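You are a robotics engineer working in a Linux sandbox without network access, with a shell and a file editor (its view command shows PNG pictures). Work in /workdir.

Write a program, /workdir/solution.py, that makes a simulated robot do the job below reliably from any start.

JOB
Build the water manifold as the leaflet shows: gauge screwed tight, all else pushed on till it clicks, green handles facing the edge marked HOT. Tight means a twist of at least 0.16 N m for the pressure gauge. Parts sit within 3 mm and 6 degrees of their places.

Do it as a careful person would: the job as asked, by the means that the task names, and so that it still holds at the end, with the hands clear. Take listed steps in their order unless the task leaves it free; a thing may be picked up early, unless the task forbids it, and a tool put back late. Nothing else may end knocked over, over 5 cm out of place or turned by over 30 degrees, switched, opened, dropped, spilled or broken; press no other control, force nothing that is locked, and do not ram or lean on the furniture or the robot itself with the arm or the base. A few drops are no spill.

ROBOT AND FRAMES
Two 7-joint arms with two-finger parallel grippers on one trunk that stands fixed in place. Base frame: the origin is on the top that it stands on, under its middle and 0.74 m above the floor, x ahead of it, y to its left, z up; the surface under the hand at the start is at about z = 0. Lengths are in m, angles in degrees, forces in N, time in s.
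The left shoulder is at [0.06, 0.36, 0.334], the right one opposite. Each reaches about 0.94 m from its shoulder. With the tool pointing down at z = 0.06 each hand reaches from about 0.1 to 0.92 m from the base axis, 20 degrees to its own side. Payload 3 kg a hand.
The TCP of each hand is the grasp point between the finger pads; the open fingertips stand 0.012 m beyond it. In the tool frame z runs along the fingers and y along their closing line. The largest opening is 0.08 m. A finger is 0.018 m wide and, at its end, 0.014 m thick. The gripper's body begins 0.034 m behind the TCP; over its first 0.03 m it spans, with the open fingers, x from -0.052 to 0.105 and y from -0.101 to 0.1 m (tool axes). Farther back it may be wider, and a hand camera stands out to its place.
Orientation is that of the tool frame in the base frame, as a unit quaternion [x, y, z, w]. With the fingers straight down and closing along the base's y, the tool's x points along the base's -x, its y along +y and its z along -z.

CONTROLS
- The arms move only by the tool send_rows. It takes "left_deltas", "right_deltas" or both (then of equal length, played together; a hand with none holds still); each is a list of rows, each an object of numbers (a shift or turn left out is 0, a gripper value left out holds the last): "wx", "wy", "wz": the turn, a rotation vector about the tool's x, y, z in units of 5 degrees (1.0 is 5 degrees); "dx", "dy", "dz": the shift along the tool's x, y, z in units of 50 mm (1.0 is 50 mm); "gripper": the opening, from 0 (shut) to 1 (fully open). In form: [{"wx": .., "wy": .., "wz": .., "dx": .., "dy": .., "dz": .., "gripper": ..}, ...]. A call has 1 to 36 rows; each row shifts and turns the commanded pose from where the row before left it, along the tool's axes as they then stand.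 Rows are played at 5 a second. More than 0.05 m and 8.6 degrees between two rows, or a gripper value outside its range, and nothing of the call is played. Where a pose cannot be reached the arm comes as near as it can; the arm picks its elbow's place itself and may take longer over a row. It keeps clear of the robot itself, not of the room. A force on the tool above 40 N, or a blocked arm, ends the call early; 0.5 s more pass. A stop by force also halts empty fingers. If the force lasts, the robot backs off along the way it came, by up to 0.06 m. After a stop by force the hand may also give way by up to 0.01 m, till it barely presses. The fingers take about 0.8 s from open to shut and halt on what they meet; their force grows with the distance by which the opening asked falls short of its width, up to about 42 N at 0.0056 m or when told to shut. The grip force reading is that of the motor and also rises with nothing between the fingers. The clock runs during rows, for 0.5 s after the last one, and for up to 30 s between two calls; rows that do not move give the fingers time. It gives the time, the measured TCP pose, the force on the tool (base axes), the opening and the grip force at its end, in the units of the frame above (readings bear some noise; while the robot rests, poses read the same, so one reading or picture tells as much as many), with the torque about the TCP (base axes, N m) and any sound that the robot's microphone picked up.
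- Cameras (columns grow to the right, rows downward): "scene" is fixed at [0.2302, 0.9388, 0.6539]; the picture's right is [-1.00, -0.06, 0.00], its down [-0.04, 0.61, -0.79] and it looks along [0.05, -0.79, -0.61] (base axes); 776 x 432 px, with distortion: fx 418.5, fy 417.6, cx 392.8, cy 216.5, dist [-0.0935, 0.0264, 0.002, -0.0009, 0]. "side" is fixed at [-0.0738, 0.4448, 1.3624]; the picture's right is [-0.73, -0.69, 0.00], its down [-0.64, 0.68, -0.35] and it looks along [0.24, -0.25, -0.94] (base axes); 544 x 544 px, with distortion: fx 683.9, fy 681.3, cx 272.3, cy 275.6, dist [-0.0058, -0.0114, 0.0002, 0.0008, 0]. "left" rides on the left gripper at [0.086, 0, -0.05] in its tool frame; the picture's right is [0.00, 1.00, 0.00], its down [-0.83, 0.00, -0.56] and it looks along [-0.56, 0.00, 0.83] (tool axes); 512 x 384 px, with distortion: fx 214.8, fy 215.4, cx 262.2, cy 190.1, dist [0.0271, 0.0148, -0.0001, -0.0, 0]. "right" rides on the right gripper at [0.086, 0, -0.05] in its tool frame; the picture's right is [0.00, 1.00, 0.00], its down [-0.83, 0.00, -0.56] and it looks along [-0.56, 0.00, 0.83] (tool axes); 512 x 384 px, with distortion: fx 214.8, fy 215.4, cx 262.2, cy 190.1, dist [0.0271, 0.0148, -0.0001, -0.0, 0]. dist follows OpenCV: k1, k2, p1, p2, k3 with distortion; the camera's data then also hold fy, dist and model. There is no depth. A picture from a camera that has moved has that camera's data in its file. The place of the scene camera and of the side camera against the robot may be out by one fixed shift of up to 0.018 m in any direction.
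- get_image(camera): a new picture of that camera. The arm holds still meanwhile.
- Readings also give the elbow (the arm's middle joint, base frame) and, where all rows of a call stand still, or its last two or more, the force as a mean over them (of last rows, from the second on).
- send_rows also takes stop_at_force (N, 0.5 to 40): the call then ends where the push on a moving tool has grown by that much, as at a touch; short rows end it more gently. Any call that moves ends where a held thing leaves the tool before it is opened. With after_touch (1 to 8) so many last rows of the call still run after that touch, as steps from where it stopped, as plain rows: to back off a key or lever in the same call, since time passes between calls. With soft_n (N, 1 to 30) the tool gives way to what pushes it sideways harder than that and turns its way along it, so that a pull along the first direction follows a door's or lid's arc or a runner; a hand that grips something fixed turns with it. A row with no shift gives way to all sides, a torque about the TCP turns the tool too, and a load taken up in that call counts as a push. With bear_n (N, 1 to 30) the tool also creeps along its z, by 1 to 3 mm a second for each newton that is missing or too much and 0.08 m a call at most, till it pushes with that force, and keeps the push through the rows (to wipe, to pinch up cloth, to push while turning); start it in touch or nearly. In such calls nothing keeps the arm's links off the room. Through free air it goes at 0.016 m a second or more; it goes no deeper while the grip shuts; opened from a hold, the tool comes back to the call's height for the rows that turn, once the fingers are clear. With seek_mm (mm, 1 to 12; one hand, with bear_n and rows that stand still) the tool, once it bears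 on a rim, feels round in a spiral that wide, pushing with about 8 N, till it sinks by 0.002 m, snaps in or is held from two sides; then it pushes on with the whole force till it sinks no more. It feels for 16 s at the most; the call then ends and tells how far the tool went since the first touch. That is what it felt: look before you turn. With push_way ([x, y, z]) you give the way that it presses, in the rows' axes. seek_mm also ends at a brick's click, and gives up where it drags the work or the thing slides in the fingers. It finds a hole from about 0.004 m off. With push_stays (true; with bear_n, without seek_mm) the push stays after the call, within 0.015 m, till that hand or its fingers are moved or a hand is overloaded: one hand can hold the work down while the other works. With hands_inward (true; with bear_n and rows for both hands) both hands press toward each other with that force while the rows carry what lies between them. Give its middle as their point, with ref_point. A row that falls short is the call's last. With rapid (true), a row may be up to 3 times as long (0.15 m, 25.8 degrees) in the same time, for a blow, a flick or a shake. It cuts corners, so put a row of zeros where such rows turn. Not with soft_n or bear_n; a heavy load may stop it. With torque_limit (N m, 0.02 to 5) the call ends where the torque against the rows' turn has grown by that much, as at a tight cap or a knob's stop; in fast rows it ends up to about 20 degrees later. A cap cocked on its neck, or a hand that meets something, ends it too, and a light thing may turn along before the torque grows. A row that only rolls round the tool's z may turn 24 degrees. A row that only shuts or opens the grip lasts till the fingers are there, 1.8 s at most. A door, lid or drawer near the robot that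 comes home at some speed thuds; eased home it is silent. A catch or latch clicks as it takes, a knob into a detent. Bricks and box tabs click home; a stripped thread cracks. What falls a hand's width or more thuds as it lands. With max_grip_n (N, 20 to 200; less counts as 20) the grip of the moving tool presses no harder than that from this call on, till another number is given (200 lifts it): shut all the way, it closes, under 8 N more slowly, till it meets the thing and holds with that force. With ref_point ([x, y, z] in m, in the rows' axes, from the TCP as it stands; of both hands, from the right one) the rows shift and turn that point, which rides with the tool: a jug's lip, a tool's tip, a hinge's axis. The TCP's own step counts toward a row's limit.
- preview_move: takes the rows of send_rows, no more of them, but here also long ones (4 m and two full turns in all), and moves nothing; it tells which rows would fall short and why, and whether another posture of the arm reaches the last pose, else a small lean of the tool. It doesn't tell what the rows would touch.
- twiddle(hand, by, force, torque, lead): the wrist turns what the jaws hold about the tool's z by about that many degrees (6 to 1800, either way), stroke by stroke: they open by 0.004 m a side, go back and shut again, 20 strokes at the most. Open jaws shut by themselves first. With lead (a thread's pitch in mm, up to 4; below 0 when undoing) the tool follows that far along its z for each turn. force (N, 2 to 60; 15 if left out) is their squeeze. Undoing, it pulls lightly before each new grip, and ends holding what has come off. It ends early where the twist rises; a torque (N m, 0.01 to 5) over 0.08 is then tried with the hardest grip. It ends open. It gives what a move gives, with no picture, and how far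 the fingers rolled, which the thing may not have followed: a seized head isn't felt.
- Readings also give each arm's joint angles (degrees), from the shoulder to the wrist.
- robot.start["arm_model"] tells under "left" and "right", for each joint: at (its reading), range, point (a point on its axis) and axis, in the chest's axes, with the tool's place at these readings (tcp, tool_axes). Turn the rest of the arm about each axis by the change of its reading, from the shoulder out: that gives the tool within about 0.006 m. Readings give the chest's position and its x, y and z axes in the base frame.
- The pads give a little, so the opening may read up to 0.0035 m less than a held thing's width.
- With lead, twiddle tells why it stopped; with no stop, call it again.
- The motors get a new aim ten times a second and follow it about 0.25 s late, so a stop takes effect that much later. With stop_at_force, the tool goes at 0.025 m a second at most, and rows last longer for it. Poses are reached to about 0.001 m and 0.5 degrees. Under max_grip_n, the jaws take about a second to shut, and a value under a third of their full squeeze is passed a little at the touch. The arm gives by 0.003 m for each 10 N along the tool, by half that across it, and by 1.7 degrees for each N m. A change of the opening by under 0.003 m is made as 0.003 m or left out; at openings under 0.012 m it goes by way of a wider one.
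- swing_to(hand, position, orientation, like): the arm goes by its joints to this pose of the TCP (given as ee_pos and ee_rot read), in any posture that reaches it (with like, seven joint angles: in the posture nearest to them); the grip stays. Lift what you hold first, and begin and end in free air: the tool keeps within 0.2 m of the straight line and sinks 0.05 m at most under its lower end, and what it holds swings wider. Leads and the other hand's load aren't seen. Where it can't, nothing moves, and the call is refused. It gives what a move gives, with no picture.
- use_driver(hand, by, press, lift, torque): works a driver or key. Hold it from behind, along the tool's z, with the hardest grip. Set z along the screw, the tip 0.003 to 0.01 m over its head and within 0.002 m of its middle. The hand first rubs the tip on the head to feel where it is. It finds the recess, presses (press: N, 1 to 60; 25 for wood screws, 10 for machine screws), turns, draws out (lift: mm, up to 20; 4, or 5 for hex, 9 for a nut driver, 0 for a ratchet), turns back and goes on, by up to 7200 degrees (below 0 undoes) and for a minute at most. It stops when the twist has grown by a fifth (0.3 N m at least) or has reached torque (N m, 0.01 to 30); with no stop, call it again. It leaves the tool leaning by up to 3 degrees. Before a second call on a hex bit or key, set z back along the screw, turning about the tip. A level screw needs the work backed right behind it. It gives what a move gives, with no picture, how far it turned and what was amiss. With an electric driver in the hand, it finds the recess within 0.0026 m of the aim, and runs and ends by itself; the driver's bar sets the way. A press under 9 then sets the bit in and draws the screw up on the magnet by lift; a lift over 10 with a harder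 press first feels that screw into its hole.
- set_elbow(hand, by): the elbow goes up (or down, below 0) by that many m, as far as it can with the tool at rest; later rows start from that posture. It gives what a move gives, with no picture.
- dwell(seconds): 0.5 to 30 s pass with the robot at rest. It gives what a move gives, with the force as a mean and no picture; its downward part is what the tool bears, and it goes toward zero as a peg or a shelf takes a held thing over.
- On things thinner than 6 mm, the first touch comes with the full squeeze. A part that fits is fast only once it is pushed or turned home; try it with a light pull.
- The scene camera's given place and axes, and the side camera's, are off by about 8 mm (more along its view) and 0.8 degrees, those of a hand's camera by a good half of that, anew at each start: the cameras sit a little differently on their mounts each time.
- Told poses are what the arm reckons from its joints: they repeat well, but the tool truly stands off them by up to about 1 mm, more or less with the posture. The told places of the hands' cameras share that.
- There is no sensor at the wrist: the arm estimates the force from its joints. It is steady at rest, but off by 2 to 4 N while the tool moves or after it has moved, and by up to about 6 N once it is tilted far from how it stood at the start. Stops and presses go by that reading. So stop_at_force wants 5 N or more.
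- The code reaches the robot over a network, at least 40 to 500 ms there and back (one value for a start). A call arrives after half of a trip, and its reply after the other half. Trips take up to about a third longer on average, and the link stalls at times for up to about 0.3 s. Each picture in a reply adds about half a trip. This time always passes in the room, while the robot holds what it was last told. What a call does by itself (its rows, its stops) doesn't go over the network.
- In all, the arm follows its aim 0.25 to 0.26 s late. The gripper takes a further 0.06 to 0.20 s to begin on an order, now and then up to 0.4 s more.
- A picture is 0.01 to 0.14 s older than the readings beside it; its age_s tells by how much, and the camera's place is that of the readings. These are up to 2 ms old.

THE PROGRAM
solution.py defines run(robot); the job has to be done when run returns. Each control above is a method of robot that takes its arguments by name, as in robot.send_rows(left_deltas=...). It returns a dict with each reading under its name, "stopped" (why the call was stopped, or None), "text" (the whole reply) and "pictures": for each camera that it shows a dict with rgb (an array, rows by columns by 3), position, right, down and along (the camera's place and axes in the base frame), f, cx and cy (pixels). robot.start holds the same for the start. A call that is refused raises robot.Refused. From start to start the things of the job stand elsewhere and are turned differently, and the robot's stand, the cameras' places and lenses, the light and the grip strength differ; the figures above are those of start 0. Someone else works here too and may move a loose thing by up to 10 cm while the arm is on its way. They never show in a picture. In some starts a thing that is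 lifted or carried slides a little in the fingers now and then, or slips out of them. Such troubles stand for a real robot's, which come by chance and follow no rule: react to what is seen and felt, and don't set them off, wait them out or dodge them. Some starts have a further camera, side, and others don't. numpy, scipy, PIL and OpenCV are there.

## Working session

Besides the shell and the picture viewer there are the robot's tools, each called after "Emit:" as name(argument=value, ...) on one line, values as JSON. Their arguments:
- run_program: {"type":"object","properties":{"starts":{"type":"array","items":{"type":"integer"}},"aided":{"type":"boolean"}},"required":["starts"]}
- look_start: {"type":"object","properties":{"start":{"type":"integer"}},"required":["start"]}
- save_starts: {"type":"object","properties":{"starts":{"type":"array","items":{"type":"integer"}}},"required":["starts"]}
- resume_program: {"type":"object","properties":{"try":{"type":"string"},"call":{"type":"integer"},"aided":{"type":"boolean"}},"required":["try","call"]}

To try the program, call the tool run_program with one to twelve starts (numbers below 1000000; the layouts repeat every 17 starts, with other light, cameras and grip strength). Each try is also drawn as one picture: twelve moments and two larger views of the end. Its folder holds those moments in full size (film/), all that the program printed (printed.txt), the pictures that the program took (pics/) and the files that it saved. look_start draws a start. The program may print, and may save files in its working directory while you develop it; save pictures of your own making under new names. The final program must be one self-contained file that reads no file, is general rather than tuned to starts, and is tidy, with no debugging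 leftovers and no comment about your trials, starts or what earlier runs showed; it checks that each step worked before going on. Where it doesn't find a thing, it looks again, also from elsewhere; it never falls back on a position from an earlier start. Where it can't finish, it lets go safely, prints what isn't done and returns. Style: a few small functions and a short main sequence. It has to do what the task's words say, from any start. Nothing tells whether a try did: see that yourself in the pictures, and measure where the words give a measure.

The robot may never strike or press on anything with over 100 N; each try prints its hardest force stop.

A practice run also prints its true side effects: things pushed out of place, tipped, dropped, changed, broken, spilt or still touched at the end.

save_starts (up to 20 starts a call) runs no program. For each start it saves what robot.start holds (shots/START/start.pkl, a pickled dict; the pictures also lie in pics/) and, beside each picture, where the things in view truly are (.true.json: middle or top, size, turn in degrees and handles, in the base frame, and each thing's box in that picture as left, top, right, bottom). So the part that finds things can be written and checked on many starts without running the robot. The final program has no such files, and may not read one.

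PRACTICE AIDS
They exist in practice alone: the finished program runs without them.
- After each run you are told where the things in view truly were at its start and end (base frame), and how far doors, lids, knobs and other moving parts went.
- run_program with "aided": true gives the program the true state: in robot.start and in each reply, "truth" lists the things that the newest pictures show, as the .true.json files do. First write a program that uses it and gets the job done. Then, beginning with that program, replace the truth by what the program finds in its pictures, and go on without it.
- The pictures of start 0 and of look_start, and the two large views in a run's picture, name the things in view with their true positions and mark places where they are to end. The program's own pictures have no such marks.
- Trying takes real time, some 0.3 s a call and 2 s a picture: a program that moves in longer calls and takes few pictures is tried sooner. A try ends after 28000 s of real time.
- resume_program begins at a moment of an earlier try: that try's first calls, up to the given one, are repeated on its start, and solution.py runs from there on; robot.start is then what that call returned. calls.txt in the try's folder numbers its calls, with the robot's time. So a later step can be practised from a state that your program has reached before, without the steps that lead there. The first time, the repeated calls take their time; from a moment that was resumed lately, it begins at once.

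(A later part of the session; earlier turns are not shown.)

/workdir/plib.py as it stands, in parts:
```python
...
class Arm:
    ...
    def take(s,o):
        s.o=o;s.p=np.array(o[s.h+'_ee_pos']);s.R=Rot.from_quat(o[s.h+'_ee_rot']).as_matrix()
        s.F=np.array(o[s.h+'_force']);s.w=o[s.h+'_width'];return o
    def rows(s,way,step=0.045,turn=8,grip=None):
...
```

View /workdir/v/a.png

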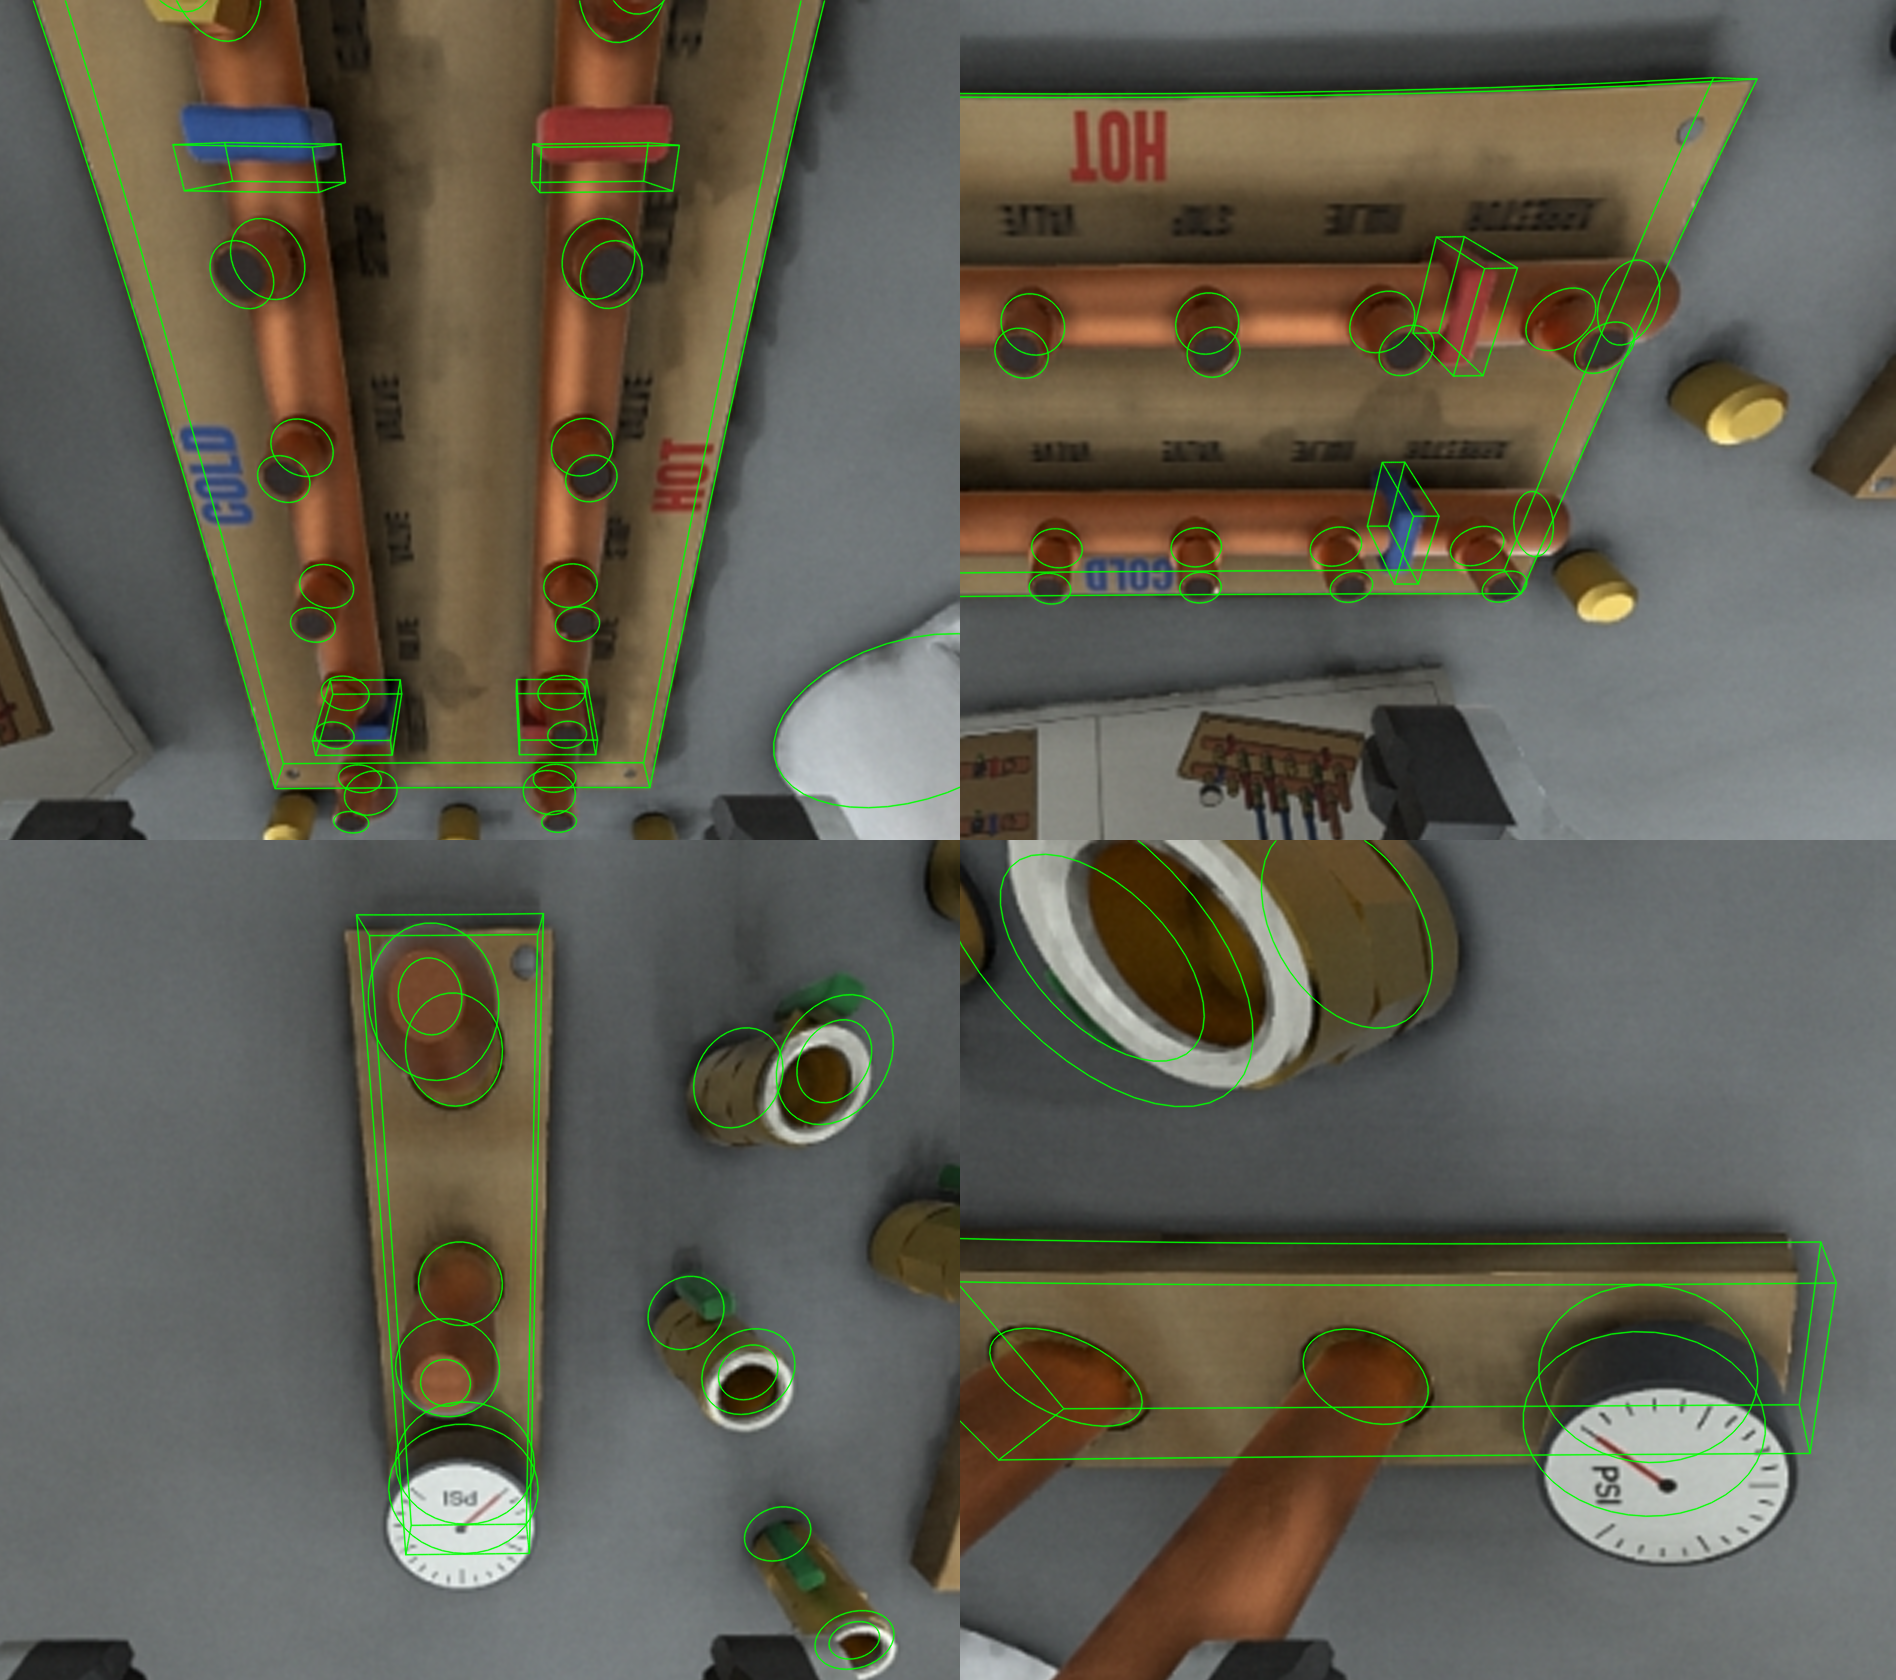

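```bash
mkdir -p /workdir/src; cd /workdir; cat > src/10_kin.py <<'E'
# ---------------------------------------------------------------- kinematics

UP = np.array([0.0, 0.0, 1.0])
HANDS = ("right", "left")
MIRROR = {"left": -1, "right": 1}
FOOT = {"left": np.array([0.06, 0.36, 0.0]), "right": np.array([0.06, -0.36, 0.0])}
JOINT_RANGE = np.array([[-164, 164], [-99, 99], [-164, 164], [6, 174], [-164, 164], [-33, 179], [-209, 119]])
LINKS = [(0, .334, 0), (0, 0, -90), (0, .316, 90), (.0825, 0, 90), (-.0825, .384, -90), (0, 0, 90), (.088, 0, 90)]
TOOL_LENGTH = 0.207


def unit(v):
    return v / np.linalg.norm(v, axis=-1, keepdims=True)


def dot(a, b):
    return (a * b).sum(-1, keepdims=True)


def turn(axis, degrees):
    return Rot.from_rotvec(unit(np.asarray(axis, float)) * np.radians(degrees)).as_matrix()


def angle_between(a, b):
    return np.degrees(np.arccos(np.clip(unit(a) @ unit(b), -1, 1)))


def attitude(yaw, lean=0.0, roll=0.0):
    """Tool axes: fingers down, camera toward -x; then leant (camera side up), rolled and yawed."""
    return turn(UP, yaw) @ turn([0, 1, 0], lean) @ turn([1, 0, 0], roll) @ np.diag([-1.0, 1.0, -1.0])


def link_frames(hand, joints):
    """Frames (n, 8, 4, 4) of the seven links and the tool for n rows of joint readings."""
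    side = MIRROR[hand]
    q = np.radians(np.atleast_2d(joints) * [side, 1, side, -1, side, -1, side] + [0, 0, 0, 0, 0, 180, 0])
    frame = np.tile(np.eye(4), (len(q), 1, 1))
    frame[:, :3, 3] = FOOT[hand]
    frames = []
    for (a, d, twist), c, s in zip(LINKS, np.cos(q.T), np.sin(q.T)):
        fixed, joint = np.eye(4), np.tile(np.eye(4), (len(q), 1, 1))
        fixed[:3, :3], fixed[0, 3] = turn([1, 0, 0], twist), a
        joint[:, 0, 0], joint[:, 0, 1], joint[:, 1, 0], joint[:, 1, 1], joint[:, 2, 3] = c, -s, s, c, d
        frame = frame @ fixed @ joint
        frames.append(frame)
    tool = np.diag([-1.0, -1.0, 1.0, 1.0])
    tool[2, 3] = TOOL_LENGTH
    return np.stack(frames + [frame @ tool], 1)


def postures(hand, position, axes):
    """Joint readings that give a tool pose: one row per last-joint angle and branch, NaN where none."""
    side = MIRROR[hand]
    last = np.arange(JOINT_RANGE[6, 0] + 4, JOINT_RANGE[6, 1] - 3, 4)
    wrist_branch = np.repeat([1, 1, -1, -1], len(last))[:, None]
    shoulder_branch = np.repeat([1, -1, 1, -1], len(last))[:, None]
    q7 = np.radians(side * np.tile(last, 4))[:, None]
    x6, y6 = -np.cos(q7) * axes[:, 0] + np.sin(q7) * axes[:, 1], -axes[:, 2]
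    back = FOOT[hand] + 0.334 * UP - (position + TOOL_LENGTH * y6 - 0.088 * x6)
    upper, lower = np.hypot(.316, .0825), np.hypot(.384, .0825)
    with np.errstate(invalid="ignore", divide="ignore"):
        q4 = np.arccos((upper ** 2 + lower ** 2 - dot(back, back)) / (2 * upper * lower))
        q4 += np.arctan2(.316, .0825) + np.arctan2(.384, .0825) - 2 * np.pi
        across = .0825 - .0825 * np.cos(q4) - .316 * np.sin(q4)
        along = -.384 + .0825 * np.sin(q4) - .316 * np.cos(q4)
        a, b = dot(back, x6), dot(back, y6)
        q6 = np.arctan2(a, b) + wrist_branch * np.arccos(along / np.hypot(a, b))
        y4, x5 = np.sin(q6) * x6 + np.cos(q6) * y6, np.cos(q6) * x6 - np.sin(q6) * y6
        x4 = (back - along * y4) / across
        q5 = np.arctan2(-dot(x5, np.cross(x4, y4)), dot(x5, x4))
        x3, z3 = np.cos(q4) * x4 - np.sin(q4) * y4, np.sin(q4) * x4 + np.cos(q4) * y4
        q2 = shoulder_branch * np.arccos(np.clip(z3[:, 2:], -1, 1))
        q1 = np.arctan2(shoulder_branch * z3[:, 1:2], shoulder_branch * z3[:, :1])
        z2 = np.c_[-np.sin(q1), np.cos(q1), 0 * q1]
        q3 = np.arctan2(dot(x3, z2), dot(x3, np.cross(z2, z3)))
        q6 = (q6 + 1) % (2 * np.pi) - 1
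    return np.degrees(np.c_[side * q1, q2, side * q3, -q4, side * q5, np.pi - q6, side * q7])


def joint_margin(joints):
    """Degrees left to the nearest joint limit; far below zero where there is no posture."""
    return np.nan_to_num(np.minimum(joints - JOINT_RANGE[:, 0], JOINT_RANGE[:, 1] - joints).min(-1), nan=-99)


E
cat > src/20_body.py <<'E'
# ---------------------------------------------------------------- clearance

# The robot as balls (x, y, z, radius): its foot, and per link in that link's frame.
FOOT_BALLS = np.array([(0, 0, 0, .072), (0, 0, .035, .068), (0, 0, .07, .064), (0, 0, .1, .06), (0, 0, .13, .057),
                       (-.07, .03, .02, .07), (-.07, -.03, .02, .07)])
LINK_BALLS = np.array([
    (0, 0, 0, -.17, .057), (0, 0, -.015, -.12, .06), (0, 0, -.045, -.07, .06), (0, 0, -.072, 0, .058),
    (0, 0, -.03, 0, .06), (1, 0, 0, .03, .06), (1, 0, 0, .072, .058), (1, 0, -.07, .045, .06),
    (1, 0, -.12, .015, .06), (1, 0, -.17, 0, .057), (2, 0, 0, -.1, .057), (2, .02, .015, -.06, .06),
    (2, .05, .035, -.03, .058), (2, .0825, .055, 0, .057), (3, 0, 0, 0, .057), (3, 0, 0, .055, .057),
    (3, -.04, .035, .035, .058), (3, -.065, .06, .015, .058), (3, -.0825, .095, 0, .057), (4, 0, 0, -.23, .057),
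    (4, 0, .035, -.18, .05), (4, 0, .06, -.13, .045), (4, 0, .07, -.09, .045), (4, 0, .075, -.045, .047),
    (4, 0, .08, 0, .05), (4, 0, .035, 0, .052), (5, 0, 0, .005, .05), (5, .045, .005, .005, .048),
    (5, .088, -.01, 0, .046), (5, .088, .038, 0, .046)])
PALM_BALLS = np.array(
    [(x, y, -.044, .01) for x in (-.01, .01) for y in np.linspace(-.092, .092, 17)]
    + [(0, y, z, .025) for z in (-.066, -.09) for y in np.linspace(-.078, .078, 9)]
    + [(-.042, y, z, .01) for y in (-.01, .01) for z in (-.044, -.058, -.072)]
    + [(.088, 0, -.06, .02), (.065, 0, -.078, .012), (.045, 0, -.092, .012)]
    + [(0, 0, -.132, .045), (0, 0, -.165, .045), (0, .06, -.122, .03), (0, -.06, -.122, .03)])
FINGER_BALLS = np.array([(-.003, .007, .005, .007), (.003, .007, .005, .007), (0, .009, -.006, .009),
                         (0, .013, -.017, .011), (0, .017, -.028, .011)])
TRUNK_BALLS = np.array([(.007 - .233 * h, 0, .115 + h, .024) for h in np.arange(0, .9, .03)])


def hand_balls(opening):
    finger = FINGER_BALLS + [0, opening / 2, 0, 0]
    return np.vstack([PALM_BALLS, finger, finger * [1, -1, 1, 1]])


def carried(balls, frames):
    """Balls (m, 4) moved by frames (n, 4, 4) or (n, m, 4, 4)."""
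    frames = frames if frames.ndim == 4 else frames[:, None]
    centres = np.einsum("...ij,...j->...i", frames[..., :3, :3], balls[:, :3]) + frames[..., :3, 3]
    return np.concatenate([centres, np.broadcast_to(balls[:, 3:], centres.shape[:2] + (1,))], -1)


def arm_balls(hand, joints, tool_balls):
    frames = link_frames(hand, joints)
    links = carried(LINK_BALLS[:, 1:], frames[:, LINK_BALLS[:, 0].astype(int)])
    return np.concatenate([links, carried(tool_balls, frames[:, 7])], 1)


def ball_gap(a, b):
    """Smallest gap between the balls a (n, m, 4) and b (k, 4) or (n, k, 4), for each n."""
    b = np.broadcast_to(b, (len(a),) + b.shape[-2:])
    p, q = a[..., :3], b[..., :3]
    square = dot(p, p) + dot(q, q).swapaxes(1, 2) - 2 * p @ q.swapaxes(1, 2)
    return (np.sqrt(np.maximum(square, 0)) - a[..., 3:] - b[:, None, :, 3]).min((1, 2))


def box_gap(balls, box):
    centre, axes, half = box
    out = np.abs((balls[..., :3] - centre) @ axes) - half
    return (np.linalg.norm(np.maximum(out, 0), axis=-1) + np.minimum(out.max(-1), 0) - balls[..., 3]).min(-1)


def post_gap(balls, post):
    x, y, radius, top = post
    out, over = np.hypot(balls[..., 0] - x, balls[..., 1] - y) - radius, balls[..., 2] - top
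    inside = np.minimum(np.maximum(out, over), 0)
    return (np.hypot(np.maximum(out, 0), np.maximum(over, 0)) + inside - balls[..., 3]).min(-1)


E
cat > src/00_head.py <<'E'
"""Builds the water manifold of the leaflet with two arms and their hand cameras."""
import itertools
from dataclasses import dataclass, field

import cv2
import numpy as np
from scipy import ndimage
from scipy.optimize import least_squares
from scipy.spatial.transform import Rotation as Rot


E
cat > p4.py <<'E'
import re
def swing(A,p,R,like):
    try:A.take(A.r.swing_to(hand=A.h,position=list(map(float,p)),orientation=Rot.from_matrix(R).as_quat().tolist(),like=[float(x) for x in like]));return True
    except A.r.Refused as e:print('REFUSED',like,e);return False
def swingj(A,j):
    T=link_frames(A.h,np.array(j))[0,7];return swing(A,T[:3,3],T[:3,:3],j)
def T4(p,R):
    T=np.eye(4);T[:3,:3]=R;T[:3,3]=p;return T[None]
def run(robot):
    np.set_printoptions(suppress=True,linewidth=200,precision=3)
    L=Arm(robot,'left');A=Arm(robot,'right');log=[]
    swingj(L,[0,-30,-60,130,-30,70,-40])
    print(L.p,L.o['left_joint angles'])
    rng=np.random.default_rng(0)
    def probe(A,name,n,start):
      for i in range(n):
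        yaw=rng.uniform(-60,240) if A.h=='right' else rng.uniform(-100,100);lean=rng.choice([0,0,15,-15,30,-30]);z=rng.choice([.02,.02,.05,.1,.16]) if A.h=='right' else rng.choice([.02,.05])
        R=attitude(yaw,lean);az=np.radians(rng.uniform(-60,10));d=np.array([np.cos(az),np.sin(az),0])
        a=FOOT['left']+d*.24+UP*z
        r0=A.rows([(a+.03*UP,R),(a,R)],0.3,60);r1=[]
        l=R.T@(-d*.005)/.05;r1=[dict(dx=float(l[0]),dy=float(l[1]),dz=float(l[2]))]*(36-len(r0))
        t=A.r.preview_move(**{A.h+'_deltas':r0+r1})['text']
        m=re.search(r'\(row (\d+): ([^;]*);',t)
        if m and int(m[1])>len(r0)+1:
            k=int(m[1])-len(r0)-1;p=a-d*.005*k
            B=carried(hand_balls(A.w),T4(p,R));o=arm_balls('left',np.array(L.o['left_joint angles']),hand_balls(.08))[0]
            log.append((A.h,p,R,m[2],L.o['left_joint angles']))
            print(name,int(yaw),lean,z,'r',round(.24-.005*k,3),m[2][-16:],'foot %.0f link %.0f'%(1e3*ball_gap(B,FOOT_BALLS+np.r_[FOOT['left'],0])[0],1e3*ball_gap(B,o[:10])[0]))
    swingj(A,[50,5,0,125,0,50,30]);print(A.p)
    probe(A,'R',45,0)
    swingj(A,[0,-20,0,130,0,70,0])
    swingj(L,[0,-20,0,140,0,60,0]);swingj(L,[0,-10,0,155,0,15,0]);print(L.p)
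    J=postures('left',np.array([.29,.36,.12]),attitude(0,0));m=joint_margin(J);swingj(L,J[m.argmax()]);print(J[m.argmax()],L.p)
    probe(L,'L',25,0)
E
cat src/00_head.py plib.py src/10_kin.py src/20_body.py p4.py > solution.py; python3 -c "
exec(open('solution.py').read())
print(link_frames('left',np.array([0,-30,-60,130,-30,70,-40]))[0,7].round(2))
print(link_frames('right',np.array([50,5,0,125,0,50,30]))[0,7].round(2))
print(link_frames('left',np.array([0,-10,0,155,0,15,0]))[0,7].round(2))
J=postures('left',np.array([.29,.36,.12]),attitude(0,0));m=joint_margin(J);print(J[m.argmax()],m.max(),link_frames('left',J[m.argmax()])[0,7].round(3))"
```

```text
[[-1.   -0.08 -0.04  0.23]
 [-0.08  1.    0.01  0.8 ]
 [ 0.04  0.01 -1.    0.35]
 [ 0.    0.    0.    1.  ]]
[[-0.94 -0.34  0.    0.41]
 [-0.34  0.94 -0.    0.06]
 [-0.   -0.   -1.    0.25]
 [ 0.    0.    0.    1.  ]]
[[-0.94  0.    0.34  0.53]
 [-0.    1.   -0.    0.36]
 [-0.34 -0.   -0.94  0.23]
 [ 0.    0.    0.    1.  ]]
[ -79.56606496   10.11474999   87.80968531  156.94083665  155.17809734
  -24.71076399 -149.        ] 8.289236011843105 [[-1.    0.    0.    0.29]
 [ 0.    1.   -0.    0.36]
 [-0.   -0.   -1.    0.12]
 [ 0.    0.    0.    1.  ]]
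```

```bash
cd /workdir; sed -i 's/np.array(\[.29,.36,.12\])/np.array([.3,.44,.13])/' p4.py; cat src/00_head.py plib.py src/10_kin.py src/20_body.py p4.py > solution.py
```

```text
(no output)
```

Emit:
run_program(starts=[11], aided=true)

```text
start 11: the program ran to its end; ended at 27 s after 76 calls; force stops 0; side effects: none; picture: runs/007_start11/film.png
truly, at the start (base frame, m): copper hammer arrestor middle [0.235, -0.195, 0.053], turned -98.0 degrees; green-handled valve middle [0.092, 0.02, 0.03], turned -95.0 degrees; red pipe stub middle [0.23, 0.58, 0.05], turned -90.0 degrees; brass end stop middle [0.193, 0.449, 0.015], turned -86.0 degrees; green-handled valve middle [0.187, -0.053, 0.03], turned -96.0 degrees; red pipe stub middle [0.285, 0.53, 0.05], turned -90.0 degrees; green-handled valve middle [0.286, -0.044, 0.03], turned -88.0 degrees; red pipe stub middle [0.34, 0.58, 0.05], turned -90.0 degrees; brass end stop middle [0.422, 0.427, 0.015], turned -97.0 degrees; copper hammer arrestor middle [0.3, -0.195, 0.053], turned -98.0 degrees; green-handled valve middle [0.242, -0.108, 0.03], turned -116.0 degrees; blue pipe stub middle [0.23, 0.53, 0.05], turned -90.0 degrees; green-handled valve middle [0.411, -0.066, 0.03], turned -56.0 degrees; blue pipe stub middle [0.285, 0.58, 0.05], turned -90.0 degrees; green-handled valve middle [0.316, -0.115, 0.03], turned -73.0 degrees; blue pipe stub middle [0.34, 0.53, 0.05], turned -90.0 degrees
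truly, at the end (base frame, m): copper hammer arrestor middle [0.235, -0.195, 0.053], turned -98.0 degrees; green-handled valve middle [0.092, 0.02, 0.03], turned -95.0 degrees; red pipe stub middle [0.23, 0.58, 0.05], turned -90.0 degrees; brass end stop middle [0.193, 0.449, 0.015], turned -86.0 degrees; green-handled valve middle [0.187, -0.053, 0.03], turned -96.0 degrees; red pipe stub middle [0.285, 0.53, 0.05], turned -90.0 degrees; green-handled valve middle [0.286, -0.044, 0.03], turned -88.0 degrees; red pipe stub middle [0.34, 0.58, 0.05], turned -90.0 degrees; brass end stop middle [0.422, 0.427, 0.015], turned -97.0 degrees; copper hammer arrestor middle [0.3, -0.195, 0.053], turned -98.0 degrees; green-handled valve middle [0.242, -0.108, 0.03], turned -116.0 degrees; blue pipe stub middle [0.23, 0.53, 0.05], turned -90.0 degrees; green-handled valve middle [0.411, -0.066, 0.03], turned -56.0 degrees; blue pipe stub middle [0.285, 0.58, 0.05], turned -90.0 degrees; green-handled valve middle [0.316, -0.115, 0.03], turned -73.0 degrees; blue pipe stub middle [0.34, 0.53, 0.05], turned -90.0 degrees
 0.16 et the other arm foot 42 link -10
R 29 15 0.05 r 0.205 the robot's body foot 42 link 51
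R -22 0 0.1 r 0.2 the robot's body foot 40 link 37
R 156 -30 0.05 r 0.13 the robot's body foot 44 link 59
R 47 30 0.05 r 0.2 the robot's body foot 40 link 59
R 118 -15 0.02 r 0.145 the robot's body foot 41 link 70
R -34 15 0.16 r 0.155 et the other arm foot 72 link 29
R 11 30 0.16 r 0.155 the robot's body foot 48 link 14
R 40 -15 0.02 r 0.21 the robot's body foot 42 link 58
R 178 30 0.02 r 0.22 the robot's body foot 44 link 55
R 61 -30 0.02 r 0.175 the robot's body foot 35 link 76
R 114 -30 0.02 r 0.16 the robot's body foot 41 link 82
R 0 30 0.16 r 0.13 the robot's body foot 45 link -12
R 72 15 0.16 r 0.17 et the other arm foot 37 link 2
R 67 -30 0.1 r 0.205 the robot's body foot 43 link 34
R 89 15 0.05 r 0.205 the robot's body foot 40 link 48
R 64 0 0.1 r 0.205 et the other arm foot 48 link 49
R 199 0 0.16 r 0.185 et the other arm foot 93 link 75
R 186 0 0.05 r 0.185 the robot's body foot 48 link 54
R 180 0 0.16 r 0.145 et the other arm foot 55 link 9
R 101 -15 0.05 r 0.205 the robot's body foot 43 link 55
R -47 30 0.1 r 0.14 the robot's body foot 45 link 25
R 167 0 0.05 r 0.16 the robot's body foot 45 link 57
R -40 15 0.16 r 0.125 et the other arm foot 49 link -48
R 43 0 0.05 r 0.195 et the other arm foot 54 link 67
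R 108 30 0.02 r 0.215 the robot's body foot 47 link 45
R 26 30 0.05 r 0.15 the robot's body foot 41 link 48
R 182 0 0.05 r 0.175 the robot's body foot 50 link 53
[0.527 0.36  0.228]
[ -92.175   11.241   81.48   152.647  155.602  -27.819 -169.   ] [0.3  0.44 0.13]
L -17 15 0.05 r 0.19 the robot's body foot 44 link 48
L 91 -15 0.02 r 0.19 the robot's body foot 39 link 67
L 18 0 0.05 r 0.205 the robot's body foot 47 link 56
L 64 30 0.02 r 0.175 the robot's body foot 33 link 74
L -98 0 0.02 r 0.21 at the shoulder) foot 75 link 89
L 88 30 0.02 r 0.2 the robot's body foot 35 link 66
L -88 15 0.02 r 0.18 the robot's body foot 40 link 69
L -2 15 0.05 r 0.19 the robot's body foot 44 link 48
L 76 0 0.05 r 0.2 the robot's body foot 42 link 51
L 76 0 0.05 r 0.205 the robot's body foot 42 link 47
L 91 -15 0.05 r 0.2 the robot's body foot 40 link 52
L 34 0 0.05 r 0.205 the robot's body foot 41 link 48
L 4 0 0.02 r 0.21 the robot's body foot 39 link 71
L 14 15 0.02 r 0.19 the robot's body foot 47 link 65
L 95 -15 0.05 r 0.16 the robot's body foot 43 link 59
L -62 15 0.05 r 0.19 the robot's body foot 48 link 52
L -85 -15 0.02 r 0.21 the robot's body foot 40 link 59
```

```bash
cd /workdir; cat > bf.py <<'E'
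exec(open('src/00_head.py').read()+open('src/10_kin.py').read()+open('src/20_body.py').read())
np.set_printoptions(precision=1,suppress=True,linewidth=200)
I=np.eye(3);A=np.array
boxes=[(A([.315,.19,.009]),I,A([.11,.2,.009])),(A([.285,.555,.01]),I,A([.08,.05,.01])),(A([0,0,-.1]),I,A([2,2,.1]))]
posts=[]
for x in(.267,.363):
    boxes+=[(A([x,.19,.036]),I,A([.0125,.18,.018])),(A([x,.306,.037]),I,A([.016,.005,.02]))]
    posts+=[(x,.045+.058*k,.009,.079) for k in (3,4,5)]
posts+=[(x,y,.008,.1) for x in(.23,.285) for y in(.53,.58)]
foot=FOOT_BALLS+np.r_[FOOT['left'],0]
col=A([(.06,.36,z,.057) for z in(.15,.18,.21,.24)])
cands=[(y,l,r) for y in range(0,360,10) for l in range(-50,71,10) for r in range(-40,41,10)]
Rs=A([attitude(*c) for c in cands]);C=A(cands)
for name,xy in [('s0',(.167,.455)),('s13',(.16,.459)),('s10',(.16,.44)),('s14',(.145,.455)),('s5',(.166,.399)),('s15',(.17,.349))]:
  for fingers in (1,0):
    T=np.tile(np.eye(4),(len(Rs),1,1));T[:,:3,:3]=Rs;T[:,:3,3]=A([*xy,.022])-.004*Rs[:,:,2]
    B=carried(hand_balls(.036),T)
    env=np.min([box_gap(B,b) for b in boxes]+[post_gap(B,p) for p in posts]+[ball_gap(B,col)-.01],0)
    f=ball_gap(B if fingers else B[:,:-10],foot)
    out=[]
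    for mr in (0,20,40):
        s=np.where((env>.003)&(np.abs(C[:,2])<=mr),f,-1);k=s.argmax();out.append((cands[k],round(f[k]*1e3),round(env[k]*1e3)))
    print(name,fingers,out)
E
python3 bf.py
```

```text
s0 1 [((260, -30, 0), 49, 3), ((190, -20, 20), 55, 5), ((190, -20, 20), 55, 5)]
s0 0 [((260, -30, 0), 54, 3), ((180, -20, 20), 55, 3), ((180, -20, 20), 55, 3)]
s13 1 [((260, -20, 0), 43, 13), ((190, -20, 20), 53, 5), ((190, -20, 20), 53, 5)]
s13 0 [((260, -20, 0), 43, 13), ((260, -20, -20), 54, 5), ((260, -20, -20), 54, 5)]
s10 1 [((200, -30, 0), 40, 10), ((200, -30, 0), 40, 10), ((200, -30, 0), 40, 10)]
s10 0 [((200, -30, 0), 40, 10), ((260, -20, -20), 43, 4), ((260, -20, -20), 43, 4)]
s14 1 [((250, -30, 0), 39, 7), ((260, -20, -20), 40, 5), ((260, -20, -20), 40, 5)]
s14 0 [((250, -30, 0), 39, 7), ((190, -30, 10), 44, 4), ((190, -30, 10), 44, 4)]
s5 1 [((200, -30, 0), 28, 8), ((190, -30, 20), 30, 4), ((190, -30, 20), 30, 4)]
s5 0 [((200, -30, 0), 28, 8), ((340, 40, -20), 34, 4), ((340, 40, -20), 34, 4)]
s15 1 [((210, -20, 0), 13, 8), ((210, -30, 10), 16, 6), ((210, -30, 10), 16, 6)]
s15 0 [((210, -20, 0), 13, 8), ((210, -30, 10), 16, 6), ((210, -30, 10), 16, 6)]
```

```bash
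cd /workdir; python3 - <<'E'
s=open('src/20_body.py').read()
s=s[:s.index('def box_gap')]+'''def solid_gap(outside, radii):
    """Smallest gap from balls to a solid, given how far their centres lie outside it along each of its axes."""
    return (np.linalg.norm(np.maximum(outside, 0), axis=-1) + np.minimum(outside.max(-1), 0) - radii).min(-1)


@dataclass(eq=False)
class Box:
    centre: np.ndarray
    axes: np.ndarray
    half: tuple

    def gap(self, balls):
        return solid_gap(np.abs((balls[..., :3] - self.centre) @ self.axes) - self.half, balls[..., 3])


@dataclass(eq=False)
class Rod:
    foot: np.ndarray
    axis: np.ndarray
    radius: float
    length: float

    def gap(self, balls):
        offset = balls[..., :3] - self.foot
        along = offset @ self.axis
        out = np.sqrt(np.maximum((offset ** 2).sum(-1) - along ** 2, 0)) - self.radius
        return solid_gap(np.stack([out, np.abs(along - self.length / 2) - self.length / 2], -1), balls[..., 3])


TABLE = Box(-UP, np.eye(3), (3, 3, 1))
TRUNK = [Box(np.array([0.0, 0.0, 0.055]), np.eye(3), (0.074, 0.026, 0.055)),
         Rod(np.array([-0.005, 0.0, 0.0]), UP, 0.05, 0.08),
         Rod(np.array([0.007, 0.0, 0.11]), unit(np.array([-0.233, 0.0, 1.0])), 0.026, 1.0)]
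WORKSPACE_SIDES = [Box(np.array([0.0, y, 0.0]), np.eye(3), (3, 1, 3)) for y in (-1.62, 1.9)]
FEET = np.vstack([FOOT_BALLS + np.r_[FOOT[hand], 0] for hand in HANDS])
FOOT_ROOM, ARM_ROOM, SELF_ROOM = 0.043, 0.055, 0.02  # what the robot keeps free round itself


def room_gap(balls, solids):
    return np.min([solid.gap(balls) for solid in solids], 0)


'''
s=s.replace("TRUNK_BALLS = np.array([(.007 - .233 * h, 0, .115 + h, .024) for h in np.arange(0, .9, .03)])\n","")
open('src/20_body.py','w').write(s)
E
cat > src/40_arm.py <<'E'
# ---------------------------------------------------------------- moving an arm

PARKED = {"left": np.array([0.0, -35, -50, 135, -30, 70, -35]), "right": np.array([0.0, -25, 0, 130, 0, 75, 0])}
OPEN = 0.08


class Trouble(Exception):
    """A step did not work; it may be tried again."""


def pose(position, axes):
    frame = np.eye(4)
    frame[:3, :3], frame[:3, 3] = axes, position
    return frame


def shifted(frame, by):
    return pose(frame[:3, 3] + by, frame[:3, :3])


class Arm:
    def __init__(self, robot, hand, bench):
        self.robot, self.hand, self.bench = robot, hand, bench
        self.mount_error = np.zeros(6)
        self.load = None
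        self.read(robot.start)

    @property
    def other(self):
        return self.bench.arms[HANDS[self.hand == "right"]]

    def read(self, reply):
        self.reply = reply
        self.tool = pose(reply[self.hand + "_ee_pos"], Rot.from_quat(reply[self.hand + "_ee_rot"]).as_matrix())
        self.joints = np.array(reply[self.hand + "_joint angles"], float)
        self.opening = reply[self.hand + "_width"]
        self.force = np.array(reply[self.hand + "_force"], float)
        return reply

    def tool_balls(self, opening=None):
        balls = hand_balls(self.opening if opening is None else opening)
        return balls if self.load is None else np.vstack([balls, self.load])

    def clearance(self, joints, tool_balls, solids, other_joints=None):
        """Free room round the arm in each posture, beyond what the robot itself keeps free."""
        balls = arm_balls(self.hand, joints, tool_balls)
        other = self.other.joints if other_joints is None else other_joints
        far = balls[:, 20:len(LINK_BALLS) + len(PALM_BALLS) + 2 * len(FINGER_BALLS)]
        return np.min([room_gap(balls[:, 10:], solids), ball_gap(far, FEET) - FOOT_ROOM,
                       ball_gap(far[:, 3:], balls[:, :11]) - SELF_ROOM,
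                       ball_gap(balls[:, 5:], arm_balls(self.other.hand, other, hand_balls(OPEN))[0, 1:]) - ARM_ROOM], 0)

    def posture_for(self, frames, tool_balls, solids, room=0.002):
        """The best posture at the first tool frame from which the arm can follow all of them, and its cost."""
        track = np.stack([postures(self.hand, f[:3, 3], f[:3, :3]) for f in frames], 1)
        margin = joint_margin(track).min(1)
        usable = (margin > 3) & (np.abs(np.diff(track, axis=1)).max((1, 2), initial=0) < 25)
        track, margin = track[usable], margin[usable]
        first = np.abs(track[:, 0])
        cost = 0.15 * np.maximum(15 - margin, 0) + 0.008 * first[:, [2, 4]].sum(1) + 0.004 * first[:, [0, 6]].sum(1)
        for k in np.argsort(cost)[:24:3]:
            if self.clearance(track[k], tool_balls, solids, PARKED[self.other.hand]).min() > room:
                return track[k, 0], cost[k]
        return None, np.inf

    def route(self, goal):
        """Postures that lead to the goal by straight, free joint moves (two trees grown toward each other)."""
        solids, balls = self.bench.solids(), self.tool_balls()
        ends = np.array([self.joints, goal])
        at_ends = self.clearance(ends, balls, solids)

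        def free(a, b):
            steps = np.linspace(a, b, int(np.abs(b - a).max() / 2) + 2)
            away = np.abs(steps[:, None] - ends).max(2)
            need = np.minimum(0.02, (np.minimum(at_ends, 0.02) - 0.002 + 0.001 * np.maximum(away - 2, 0)).min(1))
            return all((self.clearance(steps[k::4], balls, solids) >= need[k::4]).all() for k in range(min(4, len(steps))))

        rng = np.random.default_rng(int(self.reply["time_s"] * 10))
        trees, path = ([[ends[0]]], [[ends[1]]]), list(ends)
        for attempt in itertools.count():
            if attempt == 0 and free(*ends):
                break
            if attempt > 1500:
                raise Trouble("no free way for the %s arm" % self.hand)
            side = attempt % 2
            aim = ends[0] + rng.uniform(-0.2, 1.2) * (ends[1] - ends[0]) + rng.normal(0, rng.uniform(10, 50), 7)
            aim = np.clip(aim, JOINT_RANGE[:, 0] + 4, JOINT_RANGE[:, 1] - 4)
            branch = min(trees[side], key=lambda b: np.linalg.norm(b[-1] - aim))
            node = branch[-1] + (aim - branch[-1]) * min(1, 45 / np.linalg.norm(aim - branch[-1]))
            if free(branch[-1], node):
                trees[side].append(branch + [node])
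                facing = min(trees[1 - side], key=lambda b: np.linalg.norm(b[-1] - node))
                if free(node, facing[-1]):
                    path = (branch + [node] + facing[::-1])[::1 - 2 * side]
                    break
        short, k = [path[0]], 0
        while k < len(path) - 1:
            k = next(j for j in range(len(path) - 1, k, -1) if j == k + 1 or free(path[k], path[j]))
            short.append(path[k])
        return short

    def swing(self, joints, splits=3):
        """One straight joint move, halved where it is long or the robot refuses it."""
        frame = link_frames(self.hand, joints)[0, 7]
        if np.abs(joints - self.joints).max() <= 70 or not splits:
            try:
                reply = self.read(self.robot.swing_to(
                    hand=self.hand, position=frame[:3, 3].tolist(), like=joints.tolist(),
                    orientation=Rot.from_matrix(frame[:3, :3]).as_quat().tolist()))
                if reply["stopped"]:
                    raise Trouble(reply["stopped"])
                return
            except self.robot.Refused as refusal:
                if not splits:
                    raise Trouble(str(refusal))
        self.swing((self.joints + joints) / 2, splits - 1)
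        self.swing(joints, splits - 1)

    def travel(self, goal):
        if np.abs(goal - self.joints).max() < 0.5:
            return
        if np.abs(self.other.joints - PARKED[self.other.hand]).max() > 10 and goal is not PARKED[self.hand]:
            self.other.travel(PARKED[self.other.hand])
        for joints in self.route(goal)[1:]:
            self.swing(joints)

    def rows(self, frame, step=0.03):
        """Rows that lead the tool straight to the frame."""
        axes, way = self.tool[:3, :3], frame[:3, 3] - self.tool[:3, 3]
        spin = Rot.from_matrix(axes.T @ frame[:3, :3]).as_rotvec(degrees=True)
        count = int(min(30, np.ceil(max(np.linalg.norm(way) / step, np.linalg.norm(spin) / 7, 1))))
        rows = []
        for _ in range(count):
            values = np.r_[axes.T @ way / count / 0.05, spin / count / 5]
            rows.append(dict(zip(("dx", "dy", "dz", "wx", "wy", "wz"), values.tolist())))
            axes = axes @ Rot.from_rotvec(spin / count, degrees=True).as_matrix()
        return rows

    def send(self, rows, **options):
        return self.read(self.robot.send_rows(**{self.hand + "_deltas": rows}, **options))

    def line(self, frame, step=0.03, **options):
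        return self.send(self.rows(frame, step), **options)

    def set_opening(self, opening, **options):
        return self.send([{"gripper": float(np.clip(opening / OPEN, 0, 1))}], **options)


E
cat > p5.py <<'E'
A=np.array;I=np.eye(3)
class Bench:
    def solids(s): return [TABLE]+TRUNK+WORKSPACE_SIDES+s.fix+list(s.parts.values())
def say(a,n):
    t=a.reply['text'].split('\n');ex=[l for l in t if not l.startswith(('left','right','chest','time_s'))]
    print(n,'t',a.reply['time_s'],(a.tool[:3,3]*1e3).round(1),'F',a.force,'T',a.reply[a.hand+'_wrist_torque'],'w',a.opening,a.reply[a.hand+'_grip_force'],ex)
def pic(a): a.robot.get_image(camera=a.hand)
def setup(robot):
    np.set_printoptions(suppress=True,linewidth=200,precision=3)
    b=Bench();b.arms={h:Arm(robot,h,b) for h in HANDS}
    b.fix=[Box(A([.315,.19,.009]),I,(.11,.2,.009)),Box(A([.285,.555,.01]),I,(.08,.05,.01)),Box(A([.305,-.195,.01]),I,(.095,.026,.01))]
    for x in(.267,.363):
        b.fix.append(Box(A([x,.19,.037]),I,(.016,.18,.02)))
        b.fix+=[Rod(A([x,.045+.058*k,0]),UP,.009,.079) for k in range(6)]
    R=turn([0,1,0],30);b.fix.append(Box(A([.5,.17,0])+R@A([.01,0,.15]),R,(.01,.25,.15)))
    b.parts={}
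    for i,t in enumerate(robot.start['truth']):
        c=A(t['centre']);c[2]=0
        if 'valve' in t['name']:y=np.radians(t['yaw']-90);c-=.0055*A([np.cos(y),np.sin(y),0])
        b.parts[tuple(np.round(c[:2]*1000).astype(int).tolist())]=Rod(c,UP,t['size'][0]/2,t['size'][2])
    b.parts[370,-195]=Rod(A([.37,-.195,0]),UP,.025,.055)
    return b
def near(b,x,y):
    k=min(b.parts,key=lambda k:np.hypot(k[0]-x,k[1]-y));return b.parts.pop(k)
def reach(a,frames,op=None):
    j,c=a.posture_for(frames,hand_balls(op or a.opening),a.bench.solids());print('posture',None if j is None else j.round(),round(c,2));a.travel(j)
def pick(a,part,z,R,up=.08,op=.05):
    g=pose(part.foot+z*UP,R);a.set_opening(op)
    reach(a,[shifted(g,h*UP) for h in np.linspace(up,0,5)]);pic(a)
    a.line(g);a.set_opening(0);say(a,'grip');pic(a);a.line(shifted(g,up*UP));pic(a)
    a.load=A([(*(R.T@(h-z)*1*UP if 0 else R.T@((h-z)*UP)),part.radius) for h in np.linspace(part.radius*.5,part.length-part.radius,6)])
def push(a,at,z,R,off=(0,0,0),F=30):
    g=pose(A(at)+z*UP+A(off)/1e3,R)
    reach(a,[shifted(g,h*UP) for h in np.linspace(.035,-.015,4)]);pic(a)
    a.line(shifted(g,.006*UP));say(a,'above');pic(a)
    a.line(shifted(g,-.025*UP),step=.003,stop_at_force=6);say(a,'touch')
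    a.send([{'dx':0.}]*3,bear_n=F,seek_mm=4,push_way=(R.T@-UP).tolist());say(a,'seek');pic(a)
    a.send([{'dx':0.}]*5,bear_n=F,push_way=(R.T@-UP).tolist());say(a,'bear')
    a.line(shifted(a.tool,.012*UP),step=.002,stop_at_force=F+5);say(a,'pull')
    a.set_opening(a.opening+.012);say(a,'open');a.load=None
    a.line(shifted(a.tool,.05*UP));pic(a)
def run(robot):
    b=setup(robot);L,R=b.arms['left'],b.arms['right']
    L.travel(PARKED['left'])
    v=near(b,291,-44);pick(R,v,.05,attitude(2));push(R,[.363,.277,.079],.05,attitude(0))
    b.parts[1]=Rod(A([.363,.277,.06]),UP,.0135,.06)
    v=near(b,192,-53);pick(R,v,.05,attitude(-6,30));push(R,[.363,.219,.079],.05,attitude(0,30),(1.5,1.5,0))
    b.parts[2]=Rod(A([.363,.219,.06]),UP,.0135,.06)
    v=near(b,300,-195);pick(R,v,.088,attitude(0,0),.05);push(R,[.267,.335,.079],.088,attitude(0),(-2,0,0))
    b.parts[3]=Rod(A([.267,.335,.06]),UP,.0135,.106)
    v=near(b,422,427);pick(L,v,.02,attitude(0,0));push(L,[.267,.045,.079],.02,attitude(0),(0,3,0))
E
cat > mk.sh <<'E'
#!/bin/bash
# usage: mk.sh file...   (concatenate into solution.py)
cat "$@" > /workdir/solution.py
E
chmod +x mk.sh; sed -i 's/(\*(R.T@(h-z)\*1\*UP if 0 else R.T@((h-z)\*UP)),/(*(R.T@((h-z)*UP)),/' p5.py; ./mk.sh src/{00,10,20,40}_*.py p5.py; python3 -c "
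exec(open('solution.py').read())
for h in HANDS:print(link_frames(h,PARKED[h])[0,7].round(2))"
```

```text
[[-1.    0.    0.    0.48]
 [ 0.    1.   -0.   -0.36]
 [-0.   -0.   -1.    0.43]
 [ 0.    0.    0.    1.  ]]
[[-1.    0.02 -0.    0.29]
 [ 0.02  1.    0.05  0.73]
 [ 0.    0.05 -1.    0.37]
 [ 0.    0.    0.    1.  ]]
```

Emit:
run_program(starts=[11], aided=true)

```text
start 11: the program crashed; ended at 31 s after 23 calls; force stops 0; side effects: none; picture: runs/008_start11/film.png
truly, at the start (base frame, m): copper hammer arrestor middle [0.235, -0.195, 0.053], turned -98.0 degrees; green-handled valve middle [0.092, 0.02, 0.03], turned -95.0 degrees; red pipe stub middle [0.23, 0.58, 0.05], turned -90.0 degrees; brass end stop middle [0.193, 0.449, 0.015], turned -86.0 degrees; green-handled valve middle [0.187, -0.053, 0.03], turned -96.0 degrees; red pipe stub middle [0.285, 0.53, 0.05], turned -90.0 degrees; green-handled valve middle [0.286, -0.044, 0.03], turned -88.0 degrees; red pipe stub middle [0.34, 0.58, 0.05], turned -90.0 degrees; brass end stop middle [0.422, 0.427, 0.015], turned -97.0 degrees; copper hammer arrestor middle [0.3, -0.195, 0.053], turned -98.0 degrees; green-handled valve middle [0.242, -0.108, 0.03], turned -116.0 degrees; blue pipe stub middle [0.23, 0.53, 0.05], turned -90.0 degrees; green-handled valve middle [0.411, -0.066, 0.03], turned -56.0 degrees; blue pipe stub middle [0.285, 0.58, 0.05], turned -90.0 degrees; green-handled valve middle [0.316, -0.115, 0.03], turned -73.0 degrees; blue pipe stub middle [0.34, 0.53, 0.05], turned -90.0 degrees
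truly, at the end (base frame, m): copper hammer arrestor middle [0.235, -0.195, 0.053], turned -98.0 degrees; green-handled valve middle [0.092, 0.02, 0.03], turned -95.0 degrees; red pipe stub middle [0.23, 0.58, 0.05], turned -90.0 degrees; brass end stop middle [0.193, 0.449, 0.015], turned -86.0 degrees; green-handled valve middle [0.187, -0.053, 0.03], turned -96.0 degrees; red pipe stub middle [0.285, 0.53, 0.05], turned -90.0 degrees; green-handled valve middle [0.357, 0.277, 0.09], turned -90.0 degrees; red pipe stub middle [0.34, 0.58, 0.05], turned -90.0 degrees; brass end stop middle [0.422, 0.427, 0.015], turned -97.0 degrees; copper hammer arrestor middle [0.3, -0.195, 0.053], turned -98.0 degrees; green-handled valve middle [0.242, -0.108, 0.03], turned -116.0 degrees; blue pipe stub middle [0.23, 0.53, 0.05], turned -90.0 degrees; green-handled valve middle [0.411, -0.066, 0.03], turned -56.0 degrees; blue pipe stub middle [0.285, 0.58, 0.05], turned -90.0 degrees; green-handled valve middle [0.316, -0.115, 0.03], turned -73.0 degrees; blue pipe stub middle [0.34, 0.53, 0.05], turned -90.0 degrees
posture [-28. -20.  89. 155.  41.  32.  23.] 1.24
grip t 10.9 [291.4 -43.3  50.2] F [-0.1 -1.  -0.2] T [0.01, -0.06, -0.12] w 0.0259 30.0 []
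posture [68. 38. -4. 88.  3. 54. 63.] 0.57
above t 18.3 [363.  276.6 135.5] F [ 0.2 -0.6 -0.6] T [0.0, -0.14, -0.15] w 0.0259 29.7 []
touch t 20.6 [363.  277.1 122.6] F [ 1.6 -1.8 -1.3] T [0.12, 0.05, 0.09] w 0.0259 30.1 ["stopped in row 7 (right hand): the force on the tool changed by as much as was asked; the commanded pose now lies on the row's line, as far along as the tool got"]
seek t 24.8 [362.9 277.  108.2] F [ 1.3 -1.6  1.5] T [0.0, 0.07, -0.16] w 0.026 30.1 ['the right tool went since the first touch: [-0.0004, -0.0003, -0.0138]', 'heard: snap', 'stopped in row 3 (right hand): it sank and bears again, or is held from two sides; the commanded pose is now the measured one']
bear t 26.6 [363.3 277.5 107.8] F [ -5.2 -15.6  28.3] T [-0.22, 0.09, -0.18] w 0.026 30.2 []
pull t 28.5 [363.3 277.5 107.8] F [-0.3 -4.7  7.3] T [-0.06, 0.01, -0.16] w 0.026 30.0 []
open t 30.0 [363.3 277.4 107.7] F [ 1.5 -1.2  0.6] T [-0.03, 0.01, -0.15] w 0.038 0.1 []
Traceback (most recent call last):
  File "solution.py", line 382, in run
    v=near(b,192,-53);pick(R,v,.05,attitude(-6,30));push(R,[.363,.219,.079],.05,attitude(0,30),(1.5,1.5,0))
  File "solution.py", line 359, in near
    k=min(b.parts,key=lambda k:np.hypot(k[0]-x,k[1]-y));return b.parts.pop(k)
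  File "solution.py", line 359, in <lambda>
    k=min(b.parts,key=lambda k:np.hypot(k[0]-x,k[1]-y));return b.parts.pop(k)
                                        ~^^^
TypeError: 'int' object is not subscriptable
```

```bash
cd /workdir; sed -i 's/b.parts\[\([123]\)\]=/b.parts[\1,9999]=/; /bear_n=F,push_way/d; s/a.line(shifted(a.tool,.012\*UP),step=.002,stop_at_force=F+5)/a.line(shifted(a.tool,.003*UP),step=.003)/' p5.py; sed -i 's/if not l.startswith((.left.,.right.,.chest.,.time_s.))\]/if not l.startswith(("left","right","chest","time_s"))];ex=[l[:95] for l in ex]/' p5.py;  ./mk.sh src/{00,10,20,40}_*.py p5.py
```

```text
(no output)
```

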